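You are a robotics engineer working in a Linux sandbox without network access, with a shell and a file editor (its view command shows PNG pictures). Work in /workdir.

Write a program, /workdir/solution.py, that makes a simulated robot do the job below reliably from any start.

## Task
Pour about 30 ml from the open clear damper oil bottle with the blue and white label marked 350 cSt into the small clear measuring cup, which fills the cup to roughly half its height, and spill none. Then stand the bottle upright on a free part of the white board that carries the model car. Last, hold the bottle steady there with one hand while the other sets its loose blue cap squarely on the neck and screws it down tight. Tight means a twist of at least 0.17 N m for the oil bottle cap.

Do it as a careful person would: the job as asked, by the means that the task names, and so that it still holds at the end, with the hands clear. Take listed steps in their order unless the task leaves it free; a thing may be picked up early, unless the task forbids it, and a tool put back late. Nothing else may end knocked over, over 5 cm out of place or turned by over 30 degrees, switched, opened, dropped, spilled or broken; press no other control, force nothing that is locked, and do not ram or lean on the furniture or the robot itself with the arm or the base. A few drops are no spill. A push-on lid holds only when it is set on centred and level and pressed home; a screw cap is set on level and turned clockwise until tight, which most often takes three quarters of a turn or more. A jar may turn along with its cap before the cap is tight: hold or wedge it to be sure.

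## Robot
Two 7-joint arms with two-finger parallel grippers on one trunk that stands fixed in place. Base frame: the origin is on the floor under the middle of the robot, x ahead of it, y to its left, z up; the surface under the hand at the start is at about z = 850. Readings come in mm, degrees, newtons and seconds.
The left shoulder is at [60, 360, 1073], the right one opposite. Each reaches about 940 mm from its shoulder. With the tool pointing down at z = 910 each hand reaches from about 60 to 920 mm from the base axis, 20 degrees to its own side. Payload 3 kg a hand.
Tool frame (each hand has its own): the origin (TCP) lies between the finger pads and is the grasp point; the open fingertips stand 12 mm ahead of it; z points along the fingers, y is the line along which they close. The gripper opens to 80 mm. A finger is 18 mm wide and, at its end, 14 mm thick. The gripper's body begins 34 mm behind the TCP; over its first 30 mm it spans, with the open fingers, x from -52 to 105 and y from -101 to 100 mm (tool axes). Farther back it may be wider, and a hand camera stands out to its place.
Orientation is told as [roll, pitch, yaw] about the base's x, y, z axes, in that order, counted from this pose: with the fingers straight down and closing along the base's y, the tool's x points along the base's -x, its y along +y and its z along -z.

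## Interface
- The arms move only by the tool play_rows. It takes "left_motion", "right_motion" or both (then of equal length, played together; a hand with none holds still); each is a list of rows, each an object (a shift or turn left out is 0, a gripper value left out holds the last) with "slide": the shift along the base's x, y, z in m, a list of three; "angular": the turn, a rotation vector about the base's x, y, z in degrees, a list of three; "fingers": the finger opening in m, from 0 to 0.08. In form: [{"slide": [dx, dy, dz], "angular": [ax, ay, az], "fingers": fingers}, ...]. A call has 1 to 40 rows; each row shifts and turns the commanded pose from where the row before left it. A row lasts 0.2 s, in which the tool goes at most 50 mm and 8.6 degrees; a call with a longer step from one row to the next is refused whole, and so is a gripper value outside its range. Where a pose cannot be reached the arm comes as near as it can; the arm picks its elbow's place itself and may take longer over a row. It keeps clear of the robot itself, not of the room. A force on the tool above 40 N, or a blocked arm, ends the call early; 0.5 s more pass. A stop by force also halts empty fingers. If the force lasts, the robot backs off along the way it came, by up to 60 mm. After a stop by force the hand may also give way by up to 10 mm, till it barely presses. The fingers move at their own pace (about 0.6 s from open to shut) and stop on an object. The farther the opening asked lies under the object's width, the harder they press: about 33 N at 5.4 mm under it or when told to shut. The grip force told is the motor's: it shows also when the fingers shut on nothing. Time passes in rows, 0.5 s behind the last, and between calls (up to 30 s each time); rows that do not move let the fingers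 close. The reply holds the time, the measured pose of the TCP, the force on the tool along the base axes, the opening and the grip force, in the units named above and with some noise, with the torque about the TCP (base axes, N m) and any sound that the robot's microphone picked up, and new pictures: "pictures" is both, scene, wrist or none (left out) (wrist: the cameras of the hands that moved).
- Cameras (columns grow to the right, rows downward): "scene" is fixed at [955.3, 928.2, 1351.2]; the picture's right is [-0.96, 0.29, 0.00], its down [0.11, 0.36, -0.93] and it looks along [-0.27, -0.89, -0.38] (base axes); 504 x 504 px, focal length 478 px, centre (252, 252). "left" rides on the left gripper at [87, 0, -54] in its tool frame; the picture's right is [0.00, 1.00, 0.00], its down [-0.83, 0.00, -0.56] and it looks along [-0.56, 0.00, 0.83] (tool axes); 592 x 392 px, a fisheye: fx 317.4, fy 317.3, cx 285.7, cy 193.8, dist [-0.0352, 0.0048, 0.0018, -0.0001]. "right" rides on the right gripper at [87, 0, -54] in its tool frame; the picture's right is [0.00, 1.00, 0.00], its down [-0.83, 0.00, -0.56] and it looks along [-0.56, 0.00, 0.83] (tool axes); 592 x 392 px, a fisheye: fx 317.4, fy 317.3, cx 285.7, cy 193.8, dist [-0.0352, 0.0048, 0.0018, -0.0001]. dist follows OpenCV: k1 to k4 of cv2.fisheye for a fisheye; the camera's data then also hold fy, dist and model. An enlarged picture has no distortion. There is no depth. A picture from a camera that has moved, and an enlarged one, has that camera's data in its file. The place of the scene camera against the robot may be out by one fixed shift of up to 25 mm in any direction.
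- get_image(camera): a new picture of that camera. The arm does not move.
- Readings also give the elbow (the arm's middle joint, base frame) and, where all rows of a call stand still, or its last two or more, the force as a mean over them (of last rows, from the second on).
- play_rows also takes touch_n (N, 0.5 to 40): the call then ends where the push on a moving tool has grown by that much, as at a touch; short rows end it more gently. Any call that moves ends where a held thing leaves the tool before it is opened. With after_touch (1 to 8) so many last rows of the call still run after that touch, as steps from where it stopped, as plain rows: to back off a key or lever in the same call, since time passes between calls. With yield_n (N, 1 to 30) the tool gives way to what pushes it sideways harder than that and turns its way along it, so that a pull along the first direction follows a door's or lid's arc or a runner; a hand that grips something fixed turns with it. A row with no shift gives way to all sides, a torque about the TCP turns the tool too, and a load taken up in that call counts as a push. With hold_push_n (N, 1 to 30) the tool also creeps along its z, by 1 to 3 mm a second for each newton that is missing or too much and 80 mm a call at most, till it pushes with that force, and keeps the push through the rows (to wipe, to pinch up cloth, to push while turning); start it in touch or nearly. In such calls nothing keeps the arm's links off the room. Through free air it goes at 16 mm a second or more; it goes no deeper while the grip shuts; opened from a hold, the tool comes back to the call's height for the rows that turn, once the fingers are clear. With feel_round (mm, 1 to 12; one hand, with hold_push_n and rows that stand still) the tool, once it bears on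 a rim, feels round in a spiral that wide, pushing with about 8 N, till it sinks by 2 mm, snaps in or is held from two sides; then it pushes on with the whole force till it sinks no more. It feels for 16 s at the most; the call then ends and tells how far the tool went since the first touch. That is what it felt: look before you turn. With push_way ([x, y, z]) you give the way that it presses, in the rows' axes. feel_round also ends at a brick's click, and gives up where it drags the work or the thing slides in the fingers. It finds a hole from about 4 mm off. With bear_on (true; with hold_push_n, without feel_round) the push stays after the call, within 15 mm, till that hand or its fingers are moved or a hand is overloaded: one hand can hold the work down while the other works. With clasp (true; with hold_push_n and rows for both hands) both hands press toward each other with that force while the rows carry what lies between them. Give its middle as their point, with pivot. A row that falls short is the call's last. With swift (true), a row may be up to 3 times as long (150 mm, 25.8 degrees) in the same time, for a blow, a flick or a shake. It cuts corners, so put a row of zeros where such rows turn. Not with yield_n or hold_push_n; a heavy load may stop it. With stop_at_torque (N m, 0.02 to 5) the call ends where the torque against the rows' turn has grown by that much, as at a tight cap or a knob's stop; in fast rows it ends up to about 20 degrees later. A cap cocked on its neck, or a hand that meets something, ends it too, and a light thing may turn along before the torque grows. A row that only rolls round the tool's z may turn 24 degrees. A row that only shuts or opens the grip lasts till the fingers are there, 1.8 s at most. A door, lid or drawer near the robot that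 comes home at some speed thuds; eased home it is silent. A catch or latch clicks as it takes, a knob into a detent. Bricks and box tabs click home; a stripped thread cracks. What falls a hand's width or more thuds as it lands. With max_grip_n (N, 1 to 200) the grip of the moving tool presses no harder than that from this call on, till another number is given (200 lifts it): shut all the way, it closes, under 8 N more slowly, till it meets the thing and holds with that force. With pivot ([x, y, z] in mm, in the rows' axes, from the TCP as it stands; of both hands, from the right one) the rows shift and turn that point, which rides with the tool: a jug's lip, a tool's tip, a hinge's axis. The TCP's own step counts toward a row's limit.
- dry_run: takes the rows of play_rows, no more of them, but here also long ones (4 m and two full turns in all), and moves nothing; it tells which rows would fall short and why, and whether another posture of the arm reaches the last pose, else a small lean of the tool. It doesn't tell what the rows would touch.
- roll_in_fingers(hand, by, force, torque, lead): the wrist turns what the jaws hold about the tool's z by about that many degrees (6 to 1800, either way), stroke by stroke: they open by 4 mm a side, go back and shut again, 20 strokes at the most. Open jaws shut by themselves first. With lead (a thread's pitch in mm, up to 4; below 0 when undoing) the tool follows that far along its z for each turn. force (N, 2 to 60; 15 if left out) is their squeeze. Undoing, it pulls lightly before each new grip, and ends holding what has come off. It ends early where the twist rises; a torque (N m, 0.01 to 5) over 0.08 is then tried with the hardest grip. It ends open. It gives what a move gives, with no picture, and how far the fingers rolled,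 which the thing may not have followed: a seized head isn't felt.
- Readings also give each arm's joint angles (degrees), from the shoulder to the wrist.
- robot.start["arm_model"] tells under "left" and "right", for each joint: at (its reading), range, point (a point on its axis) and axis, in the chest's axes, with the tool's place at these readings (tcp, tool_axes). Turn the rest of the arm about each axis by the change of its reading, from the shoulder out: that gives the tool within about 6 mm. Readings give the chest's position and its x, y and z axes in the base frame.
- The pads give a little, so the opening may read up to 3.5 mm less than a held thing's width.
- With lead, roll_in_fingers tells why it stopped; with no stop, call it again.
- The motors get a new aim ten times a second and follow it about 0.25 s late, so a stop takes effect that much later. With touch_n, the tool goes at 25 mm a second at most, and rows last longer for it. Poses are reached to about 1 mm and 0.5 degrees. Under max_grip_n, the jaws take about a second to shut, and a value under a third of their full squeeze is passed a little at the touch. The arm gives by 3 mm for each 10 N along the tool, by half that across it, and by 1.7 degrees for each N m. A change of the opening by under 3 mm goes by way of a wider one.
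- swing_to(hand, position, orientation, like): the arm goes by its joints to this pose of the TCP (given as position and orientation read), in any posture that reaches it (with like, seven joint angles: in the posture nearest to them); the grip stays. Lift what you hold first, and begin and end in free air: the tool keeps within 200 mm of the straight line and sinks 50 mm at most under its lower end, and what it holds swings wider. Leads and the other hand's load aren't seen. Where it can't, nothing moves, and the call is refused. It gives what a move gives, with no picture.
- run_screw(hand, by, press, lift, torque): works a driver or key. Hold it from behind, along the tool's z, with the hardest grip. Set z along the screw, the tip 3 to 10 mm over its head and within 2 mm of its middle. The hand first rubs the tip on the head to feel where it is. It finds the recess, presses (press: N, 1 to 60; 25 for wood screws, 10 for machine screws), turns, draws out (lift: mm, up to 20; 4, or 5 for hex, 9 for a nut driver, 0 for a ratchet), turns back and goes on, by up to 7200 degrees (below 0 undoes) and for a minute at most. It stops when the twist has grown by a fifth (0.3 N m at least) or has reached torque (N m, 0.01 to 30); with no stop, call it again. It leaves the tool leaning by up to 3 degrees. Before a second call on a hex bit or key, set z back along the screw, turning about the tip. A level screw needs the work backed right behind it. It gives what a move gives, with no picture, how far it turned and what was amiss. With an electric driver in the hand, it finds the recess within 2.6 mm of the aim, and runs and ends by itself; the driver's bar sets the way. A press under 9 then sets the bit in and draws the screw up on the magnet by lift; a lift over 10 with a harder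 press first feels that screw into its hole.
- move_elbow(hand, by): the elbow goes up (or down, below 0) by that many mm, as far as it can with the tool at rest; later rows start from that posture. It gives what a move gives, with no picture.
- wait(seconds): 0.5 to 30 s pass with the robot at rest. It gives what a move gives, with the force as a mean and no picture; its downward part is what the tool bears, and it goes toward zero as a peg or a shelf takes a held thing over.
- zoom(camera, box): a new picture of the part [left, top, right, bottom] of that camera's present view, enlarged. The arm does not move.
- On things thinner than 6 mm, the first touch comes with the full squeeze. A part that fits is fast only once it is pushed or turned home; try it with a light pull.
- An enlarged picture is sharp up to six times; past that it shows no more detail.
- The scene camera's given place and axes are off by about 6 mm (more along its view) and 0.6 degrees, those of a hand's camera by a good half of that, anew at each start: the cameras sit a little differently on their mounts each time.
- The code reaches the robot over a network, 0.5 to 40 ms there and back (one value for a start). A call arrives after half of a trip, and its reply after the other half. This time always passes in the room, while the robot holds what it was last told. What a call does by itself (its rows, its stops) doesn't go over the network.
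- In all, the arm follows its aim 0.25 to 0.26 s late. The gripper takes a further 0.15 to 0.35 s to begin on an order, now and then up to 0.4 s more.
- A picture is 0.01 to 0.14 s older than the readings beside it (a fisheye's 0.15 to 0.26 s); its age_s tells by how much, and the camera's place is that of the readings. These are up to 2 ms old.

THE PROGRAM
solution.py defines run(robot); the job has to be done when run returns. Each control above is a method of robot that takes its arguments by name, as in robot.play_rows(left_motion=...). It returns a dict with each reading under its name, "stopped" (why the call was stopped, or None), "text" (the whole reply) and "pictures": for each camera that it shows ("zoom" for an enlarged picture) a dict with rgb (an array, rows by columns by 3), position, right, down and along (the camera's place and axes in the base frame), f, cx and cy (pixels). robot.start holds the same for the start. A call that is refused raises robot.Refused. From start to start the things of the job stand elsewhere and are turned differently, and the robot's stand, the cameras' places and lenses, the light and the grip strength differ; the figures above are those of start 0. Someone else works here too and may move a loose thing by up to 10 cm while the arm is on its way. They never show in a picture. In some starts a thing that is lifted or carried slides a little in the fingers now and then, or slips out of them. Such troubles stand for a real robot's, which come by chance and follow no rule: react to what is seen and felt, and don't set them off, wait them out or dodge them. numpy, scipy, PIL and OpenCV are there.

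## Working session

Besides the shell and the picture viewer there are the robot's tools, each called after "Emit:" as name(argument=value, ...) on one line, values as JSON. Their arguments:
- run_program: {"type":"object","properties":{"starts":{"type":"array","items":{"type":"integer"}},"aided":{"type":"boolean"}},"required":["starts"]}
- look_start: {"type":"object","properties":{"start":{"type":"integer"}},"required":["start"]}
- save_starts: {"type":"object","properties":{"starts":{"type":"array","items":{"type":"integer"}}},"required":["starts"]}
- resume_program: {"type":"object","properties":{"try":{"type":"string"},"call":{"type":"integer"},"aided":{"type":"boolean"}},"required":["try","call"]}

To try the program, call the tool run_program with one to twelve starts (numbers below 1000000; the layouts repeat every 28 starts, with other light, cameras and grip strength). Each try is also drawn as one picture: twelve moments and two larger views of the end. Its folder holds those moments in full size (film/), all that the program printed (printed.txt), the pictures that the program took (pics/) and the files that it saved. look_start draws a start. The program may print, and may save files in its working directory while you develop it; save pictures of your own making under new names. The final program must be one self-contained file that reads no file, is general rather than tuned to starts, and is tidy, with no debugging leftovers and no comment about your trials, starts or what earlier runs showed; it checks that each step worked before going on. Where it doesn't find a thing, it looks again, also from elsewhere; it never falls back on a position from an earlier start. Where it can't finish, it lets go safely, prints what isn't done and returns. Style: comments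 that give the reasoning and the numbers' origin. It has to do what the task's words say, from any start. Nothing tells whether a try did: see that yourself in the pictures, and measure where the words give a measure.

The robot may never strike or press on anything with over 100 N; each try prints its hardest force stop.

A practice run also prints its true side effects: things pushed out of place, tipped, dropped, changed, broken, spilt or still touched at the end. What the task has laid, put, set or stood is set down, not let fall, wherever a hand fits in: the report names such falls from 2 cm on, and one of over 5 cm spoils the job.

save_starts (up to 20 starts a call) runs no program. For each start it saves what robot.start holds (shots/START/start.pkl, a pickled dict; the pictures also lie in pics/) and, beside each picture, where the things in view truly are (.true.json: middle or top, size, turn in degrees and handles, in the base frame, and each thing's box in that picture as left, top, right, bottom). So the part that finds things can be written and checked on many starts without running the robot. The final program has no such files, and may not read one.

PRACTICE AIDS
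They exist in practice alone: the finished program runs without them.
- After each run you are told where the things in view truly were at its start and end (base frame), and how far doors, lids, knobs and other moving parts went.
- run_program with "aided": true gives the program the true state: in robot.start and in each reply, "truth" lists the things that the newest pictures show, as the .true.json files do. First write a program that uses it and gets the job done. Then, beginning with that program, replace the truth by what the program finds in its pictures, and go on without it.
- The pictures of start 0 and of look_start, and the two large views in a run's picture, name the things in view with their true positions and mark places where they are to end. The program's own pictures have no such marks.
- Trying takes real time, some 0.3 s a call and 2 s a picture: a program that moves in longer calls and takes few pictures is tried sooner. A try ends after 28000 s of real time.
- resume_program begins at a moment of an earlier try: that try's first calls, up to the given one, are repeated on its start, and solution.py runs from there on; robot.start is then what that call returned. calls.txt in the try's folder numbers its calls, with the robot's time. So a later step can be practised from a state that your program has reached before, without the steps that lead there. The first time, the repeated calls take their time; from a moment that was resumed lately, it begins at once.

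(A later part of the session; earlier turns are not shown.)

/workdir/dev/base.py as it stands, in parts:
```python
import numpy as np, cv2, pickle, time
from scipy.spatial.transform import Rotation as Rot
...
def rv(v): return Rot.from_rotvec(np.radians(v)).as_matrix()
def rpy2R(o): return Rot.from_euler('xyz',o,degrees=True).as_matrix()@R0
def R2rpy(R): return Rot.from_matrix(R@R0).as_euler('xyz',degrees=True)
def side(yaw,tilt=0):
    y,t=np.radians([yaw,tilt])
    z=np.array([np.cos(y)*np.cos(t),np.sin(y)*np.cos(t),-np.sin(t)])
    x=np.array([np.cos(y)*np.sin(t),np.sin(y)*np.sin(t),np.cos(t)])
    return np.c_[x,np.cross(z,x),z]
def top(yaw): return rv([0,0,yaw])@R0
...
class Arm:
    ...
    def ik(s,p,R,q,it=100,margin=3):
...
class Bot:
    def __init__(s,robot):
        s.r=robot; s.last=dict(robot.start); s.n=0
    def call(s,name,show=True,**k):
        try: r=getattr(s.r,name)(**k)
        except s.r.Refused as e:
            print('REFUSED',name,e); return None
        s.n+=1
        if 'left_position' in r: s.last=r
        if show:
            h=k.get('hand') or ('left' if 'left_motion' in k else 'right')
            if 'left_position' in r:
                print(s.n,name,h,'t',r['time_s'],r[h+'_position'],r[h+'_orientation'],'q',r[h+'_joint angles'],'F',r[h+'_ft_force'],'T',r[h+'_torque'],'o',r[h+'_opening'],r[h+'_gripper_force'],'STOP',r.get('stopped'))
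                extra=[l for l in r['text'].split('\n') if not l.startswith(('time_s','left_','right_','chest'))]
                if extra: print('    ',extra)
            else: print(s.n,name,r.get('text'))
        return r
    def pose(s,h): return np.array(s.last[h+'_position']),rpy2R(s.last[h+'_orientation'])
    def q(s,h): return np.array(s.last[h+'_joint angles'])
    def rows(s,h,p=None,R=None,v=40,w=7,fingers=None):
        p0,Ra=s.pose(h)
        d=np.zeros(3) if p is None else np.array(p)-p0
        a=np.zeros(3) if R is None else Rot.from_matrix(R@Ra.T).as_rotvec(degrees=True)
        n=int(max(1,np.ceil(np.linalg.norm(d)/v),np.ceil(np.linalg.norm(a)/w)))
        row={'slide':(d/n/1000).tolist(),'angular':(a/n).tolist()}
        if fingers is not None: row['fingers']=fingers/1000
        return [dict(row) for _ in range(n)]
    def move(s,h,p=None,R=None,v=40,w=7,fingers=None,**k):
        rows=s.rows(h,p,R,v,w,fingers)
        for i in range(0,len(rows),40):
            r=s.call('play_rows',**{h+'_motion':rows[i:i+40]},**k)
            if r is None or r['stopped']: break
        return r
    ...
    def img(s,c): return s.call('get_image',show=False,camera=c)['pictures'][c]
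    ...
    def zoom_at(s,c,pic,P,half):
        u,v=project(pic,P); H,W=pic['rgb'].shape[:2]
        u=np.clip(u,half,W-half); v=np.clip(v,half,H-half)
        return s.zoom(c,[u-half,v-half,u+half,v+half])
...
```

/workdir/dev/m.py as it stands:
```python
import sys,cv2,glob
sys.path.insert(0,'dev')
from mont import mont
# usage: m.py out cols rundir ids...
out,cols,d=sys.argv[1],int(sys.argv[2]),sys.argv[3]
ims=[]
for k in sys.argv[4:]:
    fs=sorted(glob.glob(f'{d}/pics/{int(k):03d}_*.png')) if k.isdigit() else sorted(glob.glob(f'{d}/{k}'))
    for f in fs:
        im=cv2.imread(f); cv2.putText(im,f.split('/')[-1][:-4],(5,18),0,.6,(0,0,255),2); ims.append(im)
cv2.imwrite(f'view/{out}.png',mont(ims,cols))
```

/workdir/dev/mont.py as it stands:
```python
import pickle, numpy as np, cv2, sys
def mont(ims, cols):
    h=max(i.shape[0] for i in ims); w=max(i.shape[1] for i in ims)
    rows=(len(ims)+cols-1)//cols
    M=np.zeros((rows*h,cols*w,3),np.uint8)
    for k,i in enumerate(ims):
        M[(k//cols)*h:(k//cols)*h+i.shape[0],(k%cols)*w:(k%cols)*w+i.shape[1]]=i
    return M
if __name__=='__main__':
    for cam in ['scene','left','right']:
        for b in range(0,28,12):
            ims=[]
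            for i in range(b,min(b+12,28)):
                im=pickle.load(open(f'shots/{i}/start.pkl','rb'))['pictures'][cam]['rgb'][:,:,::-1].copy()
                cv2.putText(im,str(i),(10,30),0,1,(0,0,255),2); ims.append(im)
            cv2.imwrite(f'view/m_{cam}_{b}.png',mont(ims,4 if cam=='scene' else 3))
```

View /workdir/view/a.png

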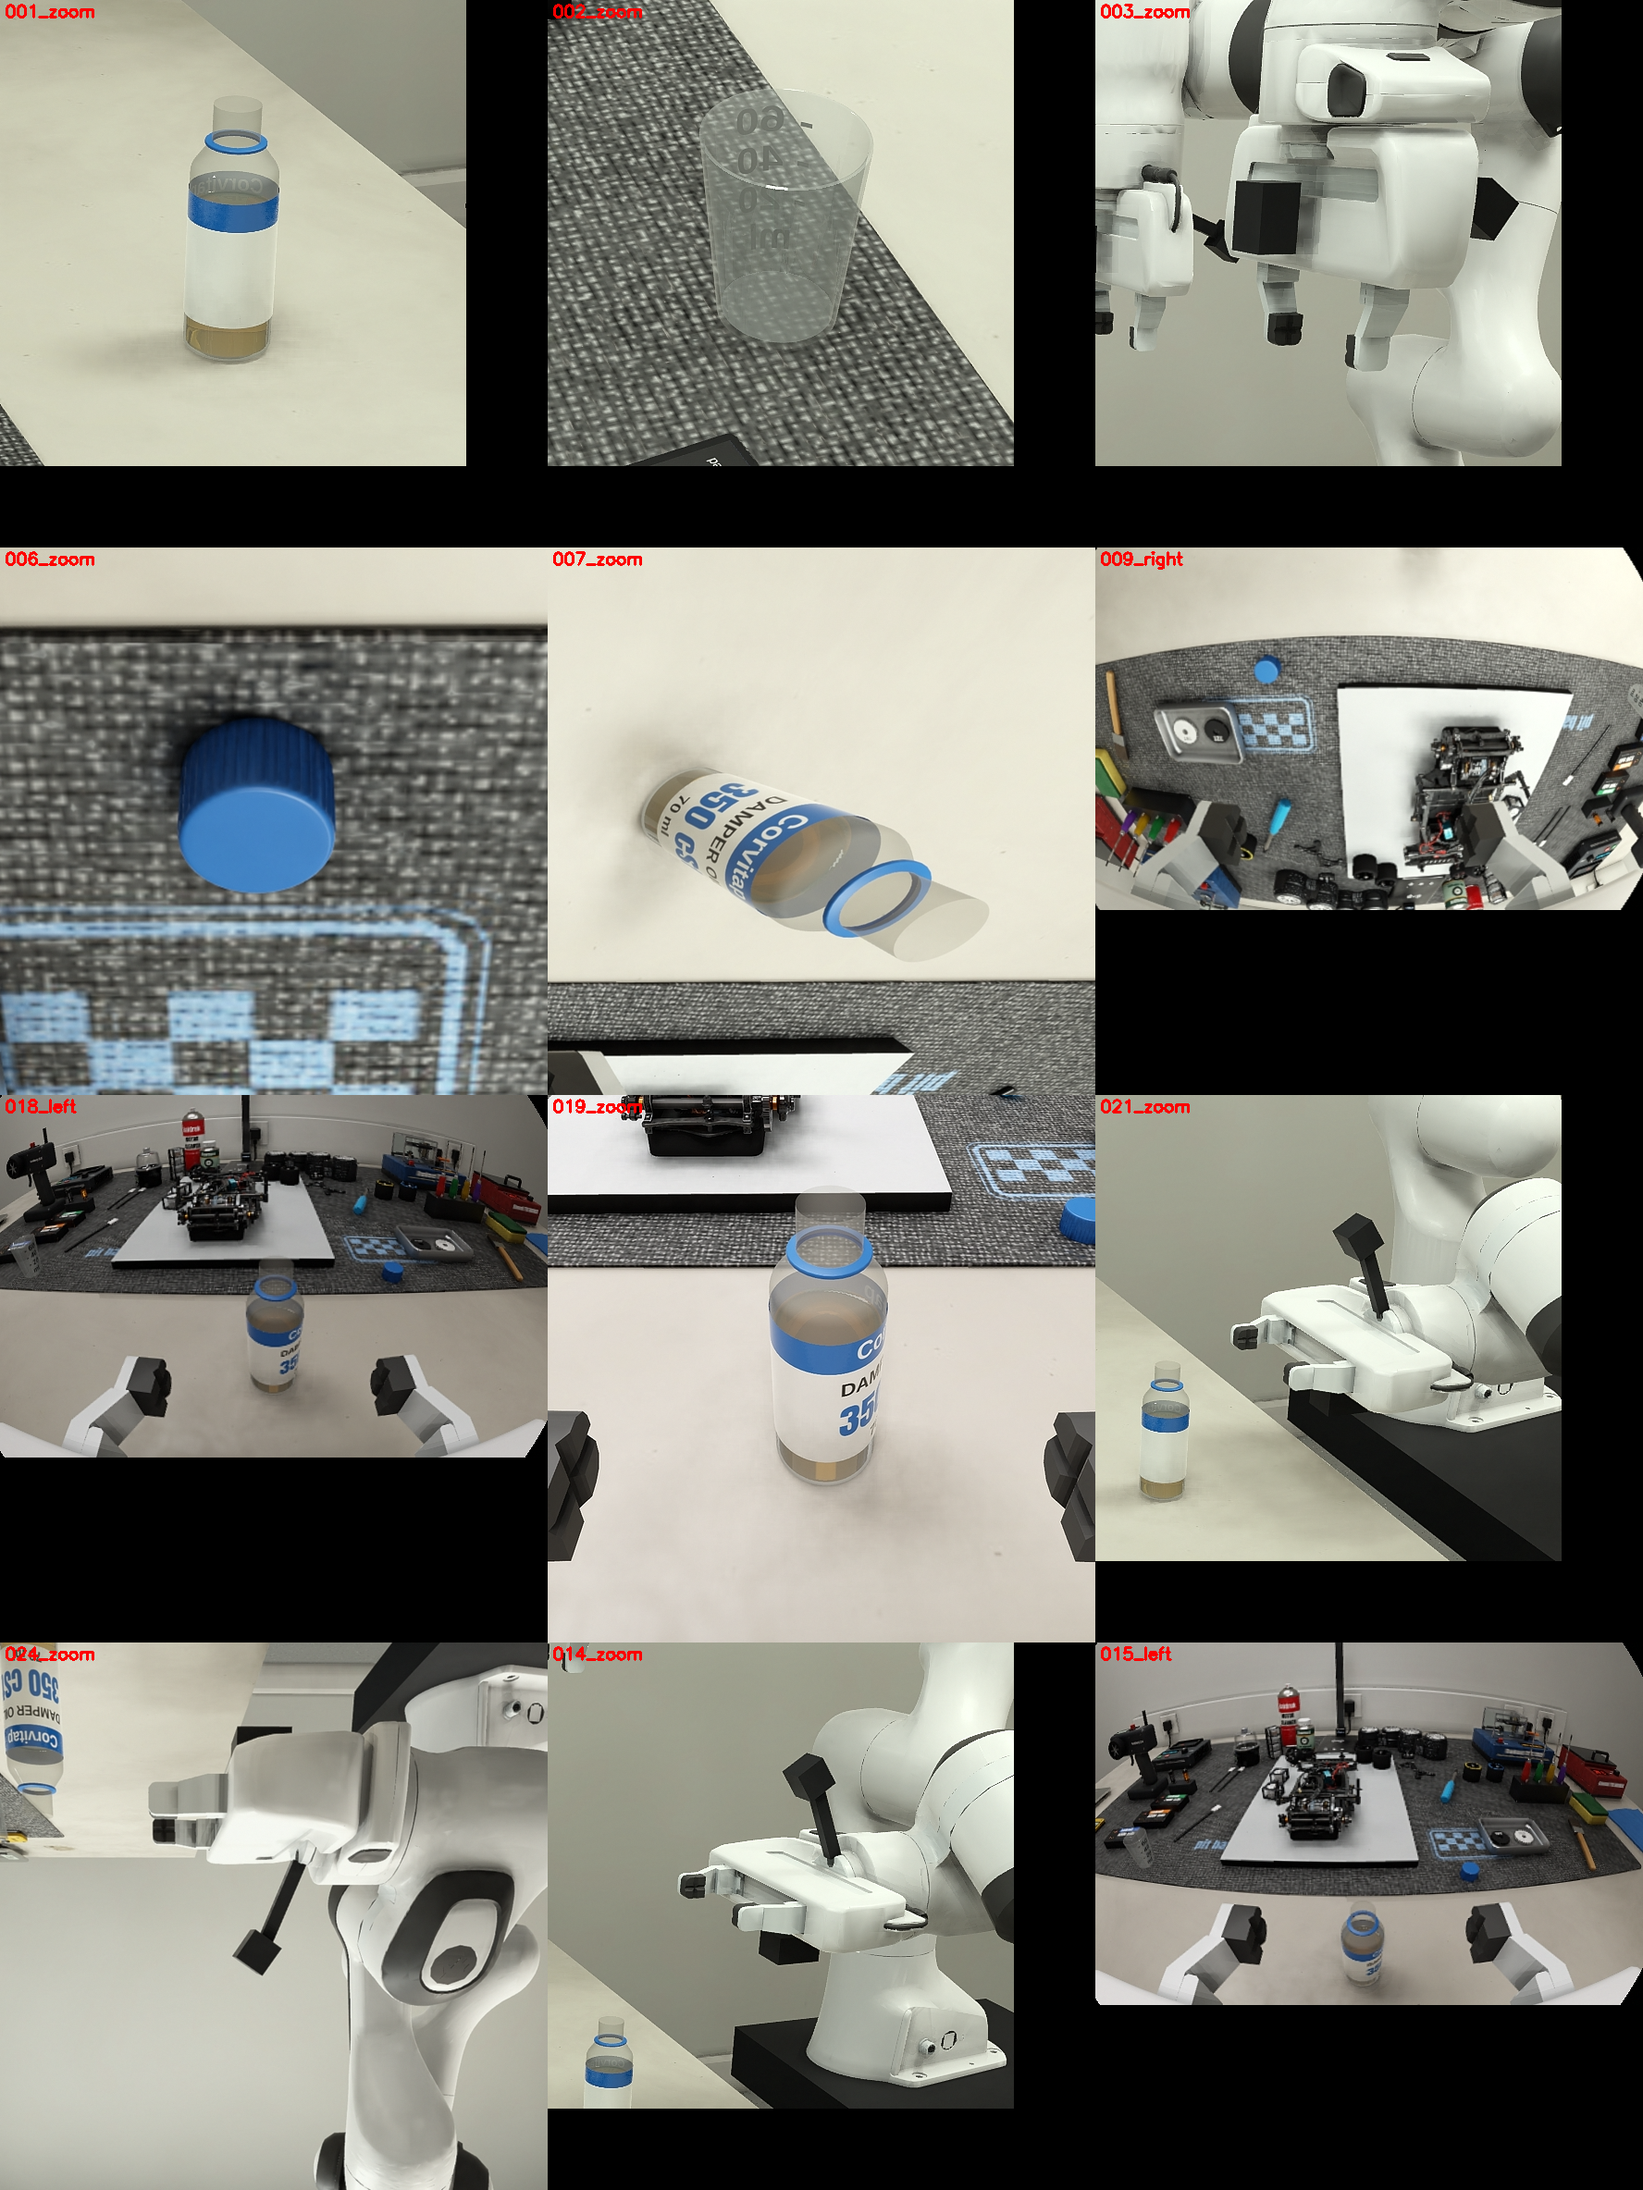

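```bash
cd /workdir; python3 - <<'E'
import re
s=open('dev/base.py').read()
s=s.replace("s.r=robot; s.last=dict(robot.start); s.n=0","s.r=robot; s.last=dict(robot.start); s.n=0; s.cmd={h:s.pose(h) for h in ('left','right')}")
s=s.replace("""        if 'left_position' in r: s.last=r
""","""        if 'left_position' in r: s.last=r
        if name=='play_rows':
            for h in ('left','right'):
                if h+'_motion' in k:
                    p,R=s.cmd[h]
                    for row in k[h+'_motion']:
                        p=p+1000*np.array(row.get('slide',[0,0,0])); R=rv(row.get('angular',[0,0,0]))@R
                    s.cmd[h]=s.pose(h) if (r['stopped'] or 'hold_push_n' in k or 'pivot' in k) else (p,R)
        elif name=='swing_to': s.cmd[k['hand']]=(np.array(k['position'],float),rpy2R(k['orientation']))
        elif name=='roll_in_fingers': s.cmd[k['hand']]=s.pose(k['hand'])
""")
s=s.replace("p0,Ra=s.pose(h)\n","p0,Ra=s.cmd[h]\n")
s=s.replace("not l.startswith(('time_s','left_','right_','chest'))","not l.startswith(('time_s','left_','right_','chest','left joints','right joints'))")
s=s.replace("import numpy as np, cv2, pickle, time","import numpy as np, cv2, pickle, time, warnings\nwarnings.simplefilter('ignore')")
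open('dev/base.py','w').write(s)
E
cat > dev/e2.py <<'E'
def run(robot):
    b=Bot(robot)
    L=Arm(robot.start,'left')
    b.move('right',[500,-400,1200],top(0))
    P=np.array([725,-70,1020.])
    q,ok=L.ik(P,side(15),[42,51,2,86,-115,70,-40]); print(q,ok)
    r=b.call('swing_to',hand='left',position=P.tolist(),orientation=R2rpy(side(15)).tolist(),like=q.tolist())
    b.call('wait',seconds=1,show=False); print(b.pose('left')[0])
    b.move('right',[725,-300,1250],top(15))
    b.move('right',P+[0,0,200],top(15))
    b.call('wait',seconds=1,show=False); print(b.pose('right')[0])
    for yaw in [0,20,40,60,90,-20,-40,-60,-90,180]:
        a=[{'angular':[0,0,yaw/10]}]*10
        print('yaw',yaw)
        r=b.call('dry_run',right_motion=a+[{'slide':[0,0,-0.03]}]*3+[{'slide':[0,0,-0.003]}]*27)
    print(r.keys())
    b.img('scene')
    sc=robot.start['pictures']['scene']
    r=b.move('right',P+[0,0,90],v=10,touch_n=5)
    b.zoom_at('scene',sc,P+[0,0,80],60); b.img('left'); b.img('right')
    r=b.move('right',P+[0,0,58],v=3,touch_n=5)
    b.zoom_at('scene',sc,P+[0,0,80],60); b.img('left'); b.img('right')
    for yaw in [10,20,30,40,0,-10,-20,-30,-40]:
        r=b.move('right',R=top(15+yaw),touch_n=5)
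        b.zoom_at('scene',sc,P+[0,0,80],60)
E
cat > mk.sh <<'E'
#!/bin/bash
cd /workdir; cat dev/base.py dev/$1.py > solution.py
E
chmod +x mk.sh; ./mk.sh e2
```

```text
(no output)
```

Emit:
run_program(starts=[0])

```text
start 0: the program ran to its end; ended at 32 s after 43 calls; force stops 0; side effects: none; picture: runs/004_start0/film.png
truly, at the start (base frame, mm): damper oil bottle middle [539.0, -17.0, 905.0], turned -8.0 degrees; measuring cup middle [693.0, 359.0, 882.0], turned -15.0 degrees; set-up board middle [908.0, 50.0, 860.0], turned -90.0 degrees; oil bottle cap middle [680.0, -170.0, 861.0], turned -90.0 degrees; wheel hub middle [749.0, 4.0, 904.0], turned to 0.0 degrees (shut 0.0, open 360.0); spur gear middle [760.0, -254.0, 859.0], turned -90.0 degrees; rear axle middle [749.0, 42.0, 904.0], turned to 0.0 degrees (shut 0.0, open 360.0); parts tray middle [760.0, -280.0, 863.0], turned -90.0 degrees; spur gear middle [760.0, -304.0, 859.0], turned -90.0 degrees
truly, at the end (base frame, mm): damper oil bottle middle [539.0, -17.0, 905.0], turned -8.0 degrees; measuring cup middle [693.0, 359.0, 882.0], turned -15.0 degrees; set-up board middle [908.0, 50.0, 860.0], turned -90.0 degrees; wheel hub middle [749.0, 4.0, 904.0], turned to 0.0 degrees (shut 0.0, open 360.0); pinion gear middle [771.0, 17.0, 907.0], turned to -0.0 degrees (shut 0.0, open 360.0); rear axle middle [749.0, 42.0, 904.0], turned to 0.0 degrees (shut 0.0, open 360.0); oil bottle cap middle [680.0, -170.0, 861.0], turned -90.0 degrees; plus battery plug middle [822.0, 85.0, 913.0], turned -69.0 degrees; model car chassis middle [873.0, 50.0, 918.0], turned -90.0 degrees; minus battery lead middle [851.0, 69.0, 903.0]; plus battery lead middle [853.0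, 78.0, 914.0]; car stand middle [840.0, 56.0, 877.0], turned -90.0 degrees; minus battery plug middle [829.0, 80.0, 891.0], turned -127.0 degrees; tie rod middle [934.0, 33.0, 914.0], turned to -0.0 degrees (shut -15.0, open 15.0); tie rod middle [918.0, 71.0, 916.0], turned to 0.0 degrees (shut -15.0, open 15.0); parts tray middle [760.0, -280.0, 863.0], turned -90.0 degrees
truly, parts that move: wheel hub turns from 0 (shut) to 360 (open) degrees: 0 at the start, 0 to 0 on the way, 0 at the end; rear axle turns from 0 (shut) to 360 (open) degrees: 0 at the start, 0 to 0 on the way, 0 at the end; tie rod turns from -15 (shut) to 15 (open) degrees: 0 at the start, 0 to 0 on the way, 0 at the end; pinion gear turns from 0 (shut) to 360 (open) degrees: -0 at the start, -0 to -0 on the way, -0 at the end; tie rod turns from -15 (shut) to 15 (open) degrees: -0 at the start, -0 to -0 on the way, -0 at the end; tie rod turns from -15 (shut) to 15 (open) degrees: 0 at the start, 0 to 0 on the way, 0 at the end; steering knuckle turns from -8 (shut) to 95 (open) degrees: 0 at the start, 0 to 0 on the way, 0 at the end
ery row is in reach
yaw -60
14 dry_run every row is in reach
yaw -90
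15 dry_run every row is in reach
yaw 180
16 dry_run every row is in reach
dict_keys(['stopped', 'text', 'every row is in reach', 'pictures'])
18 play_rows right t 19.0 [722.3, -103.4, 1112.0] [-0.2, 0.0, 15.1] q [20.8, 30.1, 0.6, 69.9, -0.5, 80.0, 6.3] F [-0.2, -0.3, -0.4] T [-0.03, 0.0, 0.01] o 79.8 0.1 STOP None
22 play_rows right t 21.9 [723.8, -103.9, 1081.0] [-0.2, 0.0, 15.1] q [20.7, 30.4, 0.6, 74.0, -0.5, 75.6, 6.3] F [-0.6, 0.1, 0.5] T [0.01, 0.02, 0.0] o 79.8 0.1 STOP None
26 play_rows right t 23.0 [722.8, -104.5, 1080.9] [-0.2, 0.0, 25.1] q [19.6, 30.1, 2.1, 74.6, -1.3, 75.3, -3.4] F [0.0, -0.4, 0.9] T [0.02, -0.02, -0.04] o 79.8 0.1 STOP None
28 play_rows right t 24.0 [723.0, -104.1, 1079.0] [-0.2, 0.0, 35.1] q [18.6, 30.2, 3.6, 74.6, -2.1, 75.2, -12.9] F [0.4, -0.6, 0.3] T [0.01, 0.04, 0.01] o 79.8 0.0 STOP None
30 play_rows right t 25.0 [722.9, -104.2, 1081.5] [-0.1, 0.0, 44.8] q [17.5, 30.3, 5.0, 74.3, -2.7, 75.6, -22.3] F [0.8, 2.2, 2.0] T [-0.04, 0.1, -0.15] o 79.8 0.2 STOP None
32 play_rows right t 26.0 [722.8, -103.6, 1081.5] [0.2, 0.3, 46.8] q [17.2, 30.6, 5.4, 73.6, -2.8, 76.2, -24.2] F [0.3, 1.0, 0.6] T [0.0, 0.03, -0.05] o 79.8 0.0 STOP stopped in row 2 (right hand): the force on the tool changed by as much as was asked (hand on the other arm); the commanded pose now lies on the row's line, as far along as the tool got
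     ["stopped in row 2 (right hand): the force on the tool changed by as much as was asked (hand on the other arm); the commanded pose now lies on the row's line, as far along as the tool got"]
34 play_rows right t 27.6 [722.7, -102.8, 1080.8] [-0.2, -0.1, 15.1] q [20.5, 30.2, 1.0, 74.4, -0.7, 75.4, 6.4] F [0.3, 0.8, -0.7] T [-0.03, 0.01, 0.0] o 79.8 0.1 STOP None
36 play_rows right t 28.6 [722.8, -102.9, 1081.1] [-0.2, -0.1, 5.1] q [21.5, 30.2, -0.4, 74.4, 0.0, 75.4, 16.1] F [-0.6, -0.2, -0.4] T [0.0, 0.0, -0.01] o 79.8 0.0 STOP None
38 play_rows right t 29.6 [723.2, -103.4, 1081.1] [-0.1, -0.1, -4.9] q [22.5, 30.3, -1.8, 74.2, 0.7, 75.5, 25.7] F [0.0, 0.2, 0.7] T [-0.01, 0.01, 0.01] o 79.8 0.1 STOP None
40 play_rows right t 30.6 [723.2, -103.5, 1080.9] [-0.2, -0.1, -14.8] q [23.5, 30.4, -3.1, 74.1, 1.4, 75.6, 35.2] F [0.9, 0.3, -0.1] T [0.0, 0.01, 0.03] o 79.8 0.0 STOP None
42 play_rows right t 31.7 [723.2, -103.1, 1080.8] [-0.2, -0.1, -24.7] q [24.5, 30.4, -4.5, 74.1, 2.2, 75.7, 44.8] F [-0.4, -0.5, -0.3] T [0.03, 0.01, -0.01] o 79.8 0.0 STOP None
```

```bash
cd /workdir; head -c 4500 runs/004_start0/printed.txt; ls runs/004_start0/pics/*.png
```

```text
1 play_rows right t 1.8 [499.6, -399.3, 1200.7] [0.2, 0.0, 0.1] q [4.1, -21.8, -7.7, 122.1, -2.7, 79.5, -2.7] F [-0.5, 0.4, -1.0] T [-0.04, 0.02, -0.03] o 79.8 0.1 STOP None
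[  41.2   40.2    2.7   89.3 -112.7   67.1  -46.4] True
2 swing_to left t 5.3 [724.4, -70.4, 1019.6] [45.8, 89.9, -119.2] q [43.4, 40.3, 0.0, 89.1, -111.2, 66.1, -46.0] F [0.4, -0.3, 0.4] T [0.01, 0.0, -0.02] o 80.1 0.0 STOP None
[ 724.5  -70.3 1019.8]
4 play_rows right t 9.6 [724.7, -300.1, 1249.0] [-0.2, 0.0, 15.1] q [7.6, 25.4, -3.7, 56.9, 1.4, 97.7, -10.6] F [-0.2, -0.9, -0.3] T [0.02, 0.0, -0.01] o 79.8 0.0 STOP None
5 play_rows right t 11.3 [723.0, -102.7, 1224.9] [-0.2, 0.0, 15.1] q [21.2, 43.5, 0.3, 30.4, -0.5, 106.2, 6.2] F [0.6, -0.4, -0.9] T [-0.07, 0.01, -0.01] o 79.8 0.1 STOP None
     ['right hand out of reach, approached as far as the arm can: row 6 (row 6: the arm is stretched; short by 34.0 mm and 0.0 degrees)']
[ 722.9 -103.2 1225.1]
yaw 0
7 dry_run every row is in reach
yaw 20
8 dry_run every row is in reach
yaw 40
9 dry_run every row is in reach
yaw 60
10 dry_run every row is in reach
yaw 90
11 dry_run every row is in reach
yaw -20
12 dry_run every row is in reach
yaw -40
13 dry_run every row is in reach
yaw -60
14 dry_run every row is in reach
yaw -90
15 dry_run every row is in reach
yaw 180
16 dry_run every row is in reach
dict_keys(['stopped', 'text', 'every row is in reach', 'pictures'])
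18 play_rows right t 19.0 [722.3, -103.4, 1112.0] [-0.2, 0.0, 15.1] q [20.8, 30.1, 0.6, 69.9, -0.5, 80.0, 6.3] F [-0.2, -0.3, -0.4] T [-0.03, 0.0, 0.01] o 79.8 0.1 STOP None
22 play_rows right t 21.9 [723.8, -103.9, 1081.0] [-0.2, 0.0, 15.1] q [20.7, 30.4, 0.6, 74.0, -0.5, 75.6, 6.3] F [-0.6, 0.1, 0.5] T [0.01, 0.02, 0.0] o 79.8 0.1 STOP None
26 play_rows right t 23.0 [722.8, -104.5, 1080.9] [-0.2, 0.0, 25.1] q [19.6, 30.1, 2.1, 74.6, -1.3, 75.3, -3.4] F [0.0, -0.4, 0.9] T [0.02, -0.02, -0.04] o 79.8 0.1 STOP None
28 play_rows right t 24.0 [723.0, -104.1, 1079.0] [-0.2, 0.0, 35.1] q [18.6, 30.2, 3.6, 74.6, -2.1, 75.2, -12.9] F [0.4, -0.6, 0.3] T [0.01, 0.04, 0.01] o 79.8 0.0 STOP None
30 play_rows right t 25.0 [722.9, -104.2, 1081.5] [-0.1, 0.0, 44.8] q [17.5, 30.3, 5.0, 74.3, -2.7, 75.6, -22.3] F [0.8, 2.2, 2.0] T [-0.04, 0.1, -0.15] o 79.8 0.2 STOP None
32 play_rows right t 26.0 [722.8, -103.6, 1081.5] [0.2, 0.3, 46.8] q [17.2, 30.6, 5.4, 73.6, -2.8, 76.2, -24.2] F [0.3, 1.0, 0.6] T [0.0, 0.03, -0.05] o 79.8 0.0 STOP stopped in row 2 (right hand): the force on the tool changed by as much as was asked (hand on the other arm); the commanded pose now lies on the row's line, as far along as the tool got
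     ["stopped in row 2 (right hand): the force on the tool changed by as much as was asked (hand on the other arm); the commanded pose now lies on the row's line, as far along as the tool got"]
34 play_rows right t 27.6 [722.7, -102.8, 1080.8] [-0.2, -0.1, 15.1] q [20.5, 30.2, 1.0, 74.4, -0.7, 75.4, 6.4] F [0.3, 0.8, -0.7] T [-0.03, 0.01, 0.0] o 79.8 0.1 STOP None
36 play_rows right t 28.6 [722.8, -102.9, 1081.1] [-0.2, -0.1, 5.1] q [21.5, 30.2, -0.4, 74.4, 0.0, 75.4, 16.1] F [-0.6, -0.2, -0.4] T [0.0, 0.0, -0.01] o 79.8 0.0 STOP None
38 play_rows right t 29.6 [723.2, -103.4, 1081.1] [-0.1, -0.1, -4.9] q [22.5, 30.3, -1.8, 74.2, 0.7, 75.5, 25.7] F [0.0, 0.2, 0.7] T [-0.01, 0.01, 0.01] o 79.8 0.1 STOP None
40 play_rows right t 30.6 [723.2, -103.5, 1080.9] [-0.2, -0.1, -14.8] q [23.5, 30.4, -3.1, 74.1, 1.4, 75.6, 35.2] F [0.9, 0.3, -0.1] T [0.0, 0.01, 0.03] o 79.8 0.0 STOP None
42 play_rows right t 31.7 [723.2, -103.1, 1080.8] [-0.2, -0.1, -24.7] q [24.5, 30.4, -4.5, 74.1, 2.2, 75.7, 44.8] F [-0.4, -0.5, -0.3] T [0.03, 0.01, -0.01] o 79.8 0.0 STOP None
runs/004_start0/pics/000_left.png
runs/004_start0/pics/000_right.png
runs/004_start0/pics/000_scene.png
runs/004_start0/pics/019_scene.png
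runs/004_start0/pics/022_zoom.png
runs/004_start0/pics/023_left.png
runs/004_start0/pics/024_right.png
runs/004_start0/pics/026_zoom.png
runs/004_start0/pics/027_left.png
runs/004_start0/pics/028_right.png
runs/004_start0/pics/030_zoom.png
runs/004_start0/pics/032_zoom.png
runs/004_start0/pics/035_zoom.png
runs/004_start0/pics/037_zoom.png
runs/004_start0/pics/039_zoom.png
runs/004_start0/pics/041_zoom.png
runs/004_start0/pics/043_zoom.png
runs/004_start0/pics/046_zoom.png
runs/004_start0/pics/048_zoom.png
```

```bash
cd /workdir; sed -i "s/if (r\['stopped'\] or 'hold_push_n' in k/if (r['stopped'] or 'out of reach' in r['text'] or 'hold_push_n' in k/" dev/base.py
cat > dev/e2.py <<'E'
def run(robot):
    b=Bot(robot)
    L=Arm(robot.start,'left')
    b.move('right',[500,-400,1200],top(0))
    P=np.array([700,-70,970.])
    q,ok=L.ik(P+[0,0,50],side(15),[42,51,2,86,-115,70,-40]); print(q,ok)
    r=b.call('swing_to',hand='left',position=(P+[0,0,50]).tolist(),orientation=R2rpy(side(15)).tolist(),like=q.tolist())
    b.move('left',P)
    b.call('wait',seconds=1,show=False); print(b.pose('left')[0])
    b.move('right',[700,-300,1120],top(15))
    b.move('right',P+[0,0,130],top(15))
    b.call('wait',seconds=1,show=False); print(b.pose('right')[0])
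    sc=robot.start['pictures']['scene']
    for dz in [70,62,54]:
        print('dz',dz)
        r=b.move('right',P+[0,0,dz],top(15),v=5,touch_n=3)
        b.zoom_at('scene',sc,P+[0,0,80],60)
        if dz==62: b.img('left'); b.img('right')
        for yaw in [100,-90]:
            r=b.move('right',R=top(15+yaw),w=2,touch_n=2.5)
            b.zoom_at('scene',sc,P+[0,0,80],60)
            b.move('right',P+[0,0,dz],top(15))
E
./mk.sh e2
```

```text
(no output)
```

Emit:
run_program(starts=[0], aided=true)

```text
start 0: the program ran to its end; ended at 76 s after 33 calls; force stops 0; side effects: none; picture: runs/005_start0/film.png
truly, at the start (base frame, mm): damper oil bottle middle [539.0, -17.0, 905.0], turned -8.0 degrees; measuring cup middle [693.0, 359.0, 882.0], turned -15.0 degrees; set-up board middle [908.0, 50.0, 860.0], turned -90.0 degrees; oil bottle cap middle [680.0, -170.0, 861.0], turned -90.0 degrees; wheel hub middle [749.0, 4.0, 904.0], turned to 0.0 degrees (shut 0.0, open 360.0); spur gear middle [760.0, -254.0, 859.0], turned -90.0 degrees; rear axle middle [749.0, 42.0, 904.0], turned to 0.0 degrees (shut 0.0, open 360.0); parts tray middle [760.0, -280.0, 863.0], turned -90.0 degrees; spur gear middle [760.0, -304.0, 859.0], turned -90.0 degrees
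truly, at the end (base frame, mm): damper oil bottle middle [539.0, -17.0, 905.0], turned -8.0 degrees; measuring cup middle [693.0, 359.0, 882.0], turned -15.0 degrees; set-up board middle [908.0, 50.0, 860.0], turned -90.0 degrees; wheel hub middle [749.0, 4.0, 904.0], turned to 0.0 degrees (shut 0.0, open 360.0); pinion gear middle [771.0, 17.0, 907.0], turned to -0.0 degrees (shut 0.0, open 360.0); rear axle middle [749.0, 42.0, 904.0], turned to 0.0 degrees (shut 0.0, open 360.0); oil bottle cap middle [680.0, -170.0, 861.0], turned -90.0 degrees; plus battery plug middle [822.0, 85.0, 913.0], turned -69.0 degrees; model car chassis middle [873.0, 50.0, 918.0], turned -90.0 degrees; car stand middle [840.0, 56.0, 877.0], turned -90.0 degrees; plus battery lead middle [853.0, 78.0, 914.0]; spur gear middle [760.0, -254.0, 859.0], turned -90.0 degrees; parts tray middle [760.0, -280.0, 863.0], turned -90.0 degrees; tie rod middle [934.0, 33.0, 914.0], turned to -0.0 degrees (shut -15.0, open 15.0); tie rod middle [918.0, 71.0, 916.0], turned to 0.0 degrees (shut -15.0, open 15.0); spur gear middle [760.0, -304.0, 859.0], turned -90.0 degrees
truly, parts that move: wheel hub turns from 0 (shut) to 360 (open) degrees: 0 at the start, 0 to 0 on the way, 0 at the end; rear axle turns from 0 (shut) to 360 (open) degrees: 0 at the start, 0 to 0 on the way, 0 at the end; tie rod turns from -15 (shut) to 15 (open) degrees: 0 at the start, 0 to 0 on the way, 0 at the end; pinion gear turns from 0 (shut) to 360 (open) degrees: -0 at the start, -0 to -0 on the way, -0 at the end; tie rod turns from -15 (shut) to 15 (open) degrees: -0 at the start, -0 to -0 on the way, -0 at the end; tie rod turns from -15 (shut) to 15 (open) degrees: 0 at the start, 0 to 0 on the way, 0 at the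 end
ht t 46.6 [700.0, -71.1, 1032.1] [0.1, -0.1, 15.1] q [20.7, 29.5, 4.6, 82.7, -2.3, 67.8, 10.4] F [-0.4, -0.1, 0.9] T [0.02, 0.0, 0.0] o 79.8 0.0 STOP None
23 play_rows right t 54.2 [701.0, -71.4, 1032.9] [0.0, 0.0, -50.2] q [28.1, 29.7, -4.9, 82.3, 2.6, 68.0, 73.0] F [-0.2, -0.2, 0.6] T [0.02, 0.0, 0.03] o 79.8 0.0 STOP stopped in row 35 (right hand): the force on the tool changed by as much as was asked (hand on the other arm); the commanded pose now lies on the row's line, as far along as the tool got
     ["stopped in row 35 (right hand): the force on the tool changed by as much as was asked (hand on the other arm); the commanded pose now lies on the row's line, as far along as the tool got"]
25 play_rows right t 56.8 [700.3, -69.5, 1031.5] [-0.1, -0.1, 15.6] q [20.6, 29.8, 5.0, 82.4, -2.8, 67.9, 10.3] F [0.4, 0.1, 0.3] T [0.03, 0.01, -0.02] o 79.8 0.1 STOP None
dz 54
26 play_rows right t 57.7 [699.7, -70.2, 1024.6] [-0.1, -0.1, 15.4] q [20.5, 29.9, 4.9, 83.3, -2.8, 66.8, 10.5] F [-1.0, 0.3, 0.2] T [0.0, -0.03, -0.02] o 79.8 0.2 STOP None
28 play_rows right t 64.3 [699.5, -68.9, 1023.7] [-0.1, 0.2, 71.9] q [14.0, 30.7, 13.5, 83.0, -7.6, 67.3, -43.3] F [0.2, 0.1, -0.5] T [-0.02, 0.0, 0.0] o 79.8 0.1 STOP stopped in row 30 (right hand): the force on the tool changed by as much as was asked (hand on the other arm); the commanded pose now lies on the row's line, as far along as the tool got
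     ["stopped in row 30 (right hand): the force on the tool changed by as much as was asked (hand on the other arm); the commanded pose now lies on the row's line, as far along as the tool got"]
30 play_rows right t 66.7 [700.4, -69.4, 1023.7] [0.1, 0.0, 14.9] q [20.4, 30.1, 5.1, 83.1, -2.6, 66.9, 11.0] F [0.3, -0.1, -1.2] T [0.0, 0.0, 0.0] o 79.8 0.0 STOP None
31 play_rows right t 73.7 [701.6, -70.6, 1023.3] [0.0, 0.0, -45.3] q [27.3, 30.2, -3.8, 82.9, 2.1, 66.9, 68.4] F [0.1, 0.2, 0.0] T [0.01, 0.02, 0.0] o 79.8 0.0 STOP stopped in row 32 (right hand): the force on the tool changed by as much as was asked (hand on the other arm); the commanded pose now lies on the row's line, as far along as the tool got
     ["stopped in row 32 (right hand): the force on the tool changed by as much as was asked (hand on the other arm); the commanded pose now lies on the row's line, as far along as the tool got"]
33 play_rows right t 76.1 [700.0, -70.3, 1024.6] [-0.1, -0.1, 15.2] q [20.2, 29.9, 5.4, 83.3, -3.0, 66.9, 10.8] F [0.3, -0.8, 0.3] T [0.01, 0.02, -0.02] o 79.8 0.0 STOP None
```

```bash
cd /workdir; grep -v '^  ' runs/005_start0/printed.txt | cut -c1-90; python3 dev/m.py a 4 runs/005_start0 'pics/*zoom.png' 'pics/0[1-9]*left.png' 'pics/0[1-9]*right.png'
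```

```text
1 play_rows right t 1.8 [499.6, -399.3, 1200.7] [0.2, 0.0, 0.1] q [4.1, -21.8, -7.7, 122.1
[  42.5   37.2    3.1   94.3 -112.2   69.1  -44.9] True
2 swing_to left t 5.2 [699.9, -70.7, 1019.9] [-10.1, 89.9, -175.1] q [43.5, 37.3, 1.9, 94.
3 play_rows left t 6.1 [699.2, -67.7, 971.6] [93.5, 89.9, -71.5] q [44.0, 41.9, 1.3, 93.4,
[699.5 -67.4 971.1]
5 play_rows right t 9.4 [699.3, -297.7, 1123.0] [-0.2, 0.1, 15.0] q [8.7, 15.3, -3.5, 90.7
6 play_rows right t 11.1 [698.8, -65.3, 1104.6] [-0.4, 0.0, 14.8] q [22.5, 28.5, 3.3, 73.6
[ 698.5  -64.9 1105. ]
dz 70
8 play_rows right t 15.6 [699.0, -69.6, 1041.1] [-0.3, 0.0, 14.9] q [21.9, 29.1, 3.3, 81.9
10 play_rows right t 23.0 [699.0, -68.7, 1040.3] [-0.2, 0.2, 79.3] q [14.5, 29.7, 13.0, 81
12 play_rows right t 25.6 [700.2, -69.8, 1040.4] [0.0, -0.1, 14.8] q [21.5, 29.4, 3.7, 81.
13 play_rows right t 33.6 [700.8, -71.7, 1040.7] [0.1, 0.2, -53.8] q [28.9, 29.4, -6.0, 81
15 play_rows right t 36.1 [699.2, -69.0, 1039.7] [-0.1, -0.1, 15.2] q [21.2, 29.3, 4.3, 82
dz 62
16 play_rows right t 37.1 [699.7, -70.0, 1031.6] [-0.1, -0.2, 15.0] q [21.1, 29.6, 4.2, 82
20 play_rows right t 44.2 [698.2, -67.5, 1031.9] [-0.1, 0.2, 75.2] q [14.3, 30.1, 13.4, 82
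22 play_rows right t 46.6 [700.0, -71.1, 1032.1] [0.1, -0.1, 15.1] q [20.7, 29.5, 4.6, 82.
23 play_rows right t 54.2 [701.0, -71.4, 1032.9] [0.0, 0.0, -50.2] q [28.1, 29.7, -4.9, 82
25 play_rows right t 56.8 [700.3, -69.5, 1031.5] [-0.1, -0.1, 15.6] q [20.6, 29.8, 5.0, 82
dz 54
26 play_rows right t 57.7 [699.7, -70.2, 1024.6] [-0.1, -0.1, 15.4] q [20.5, 29.9, 4.9, 83
28 play_rows right t 64.3 [699.5, -68.9, 1023.7] [-0.1, 0.2, 71.9] q [14.0, 30.7, 13.5, 83
30 play_rows right t 66.7 [700.4, -69.4, 1023.7] [0.1, 0.0, 14.9] q [20.4, 30.1, 5.1, 83.1
31 play_rows right t 73.7 [701.6, -70.6, 1023.3] [0.0, 0.0, -45.3] q [27.3, 30.2, -3.8, 82
33 play_rows right t 76.1 [700.0, -70.3, 1024.6] [-0.1, -0.1, 15.2] q [20.2, 29.9, 5.4, 83
```

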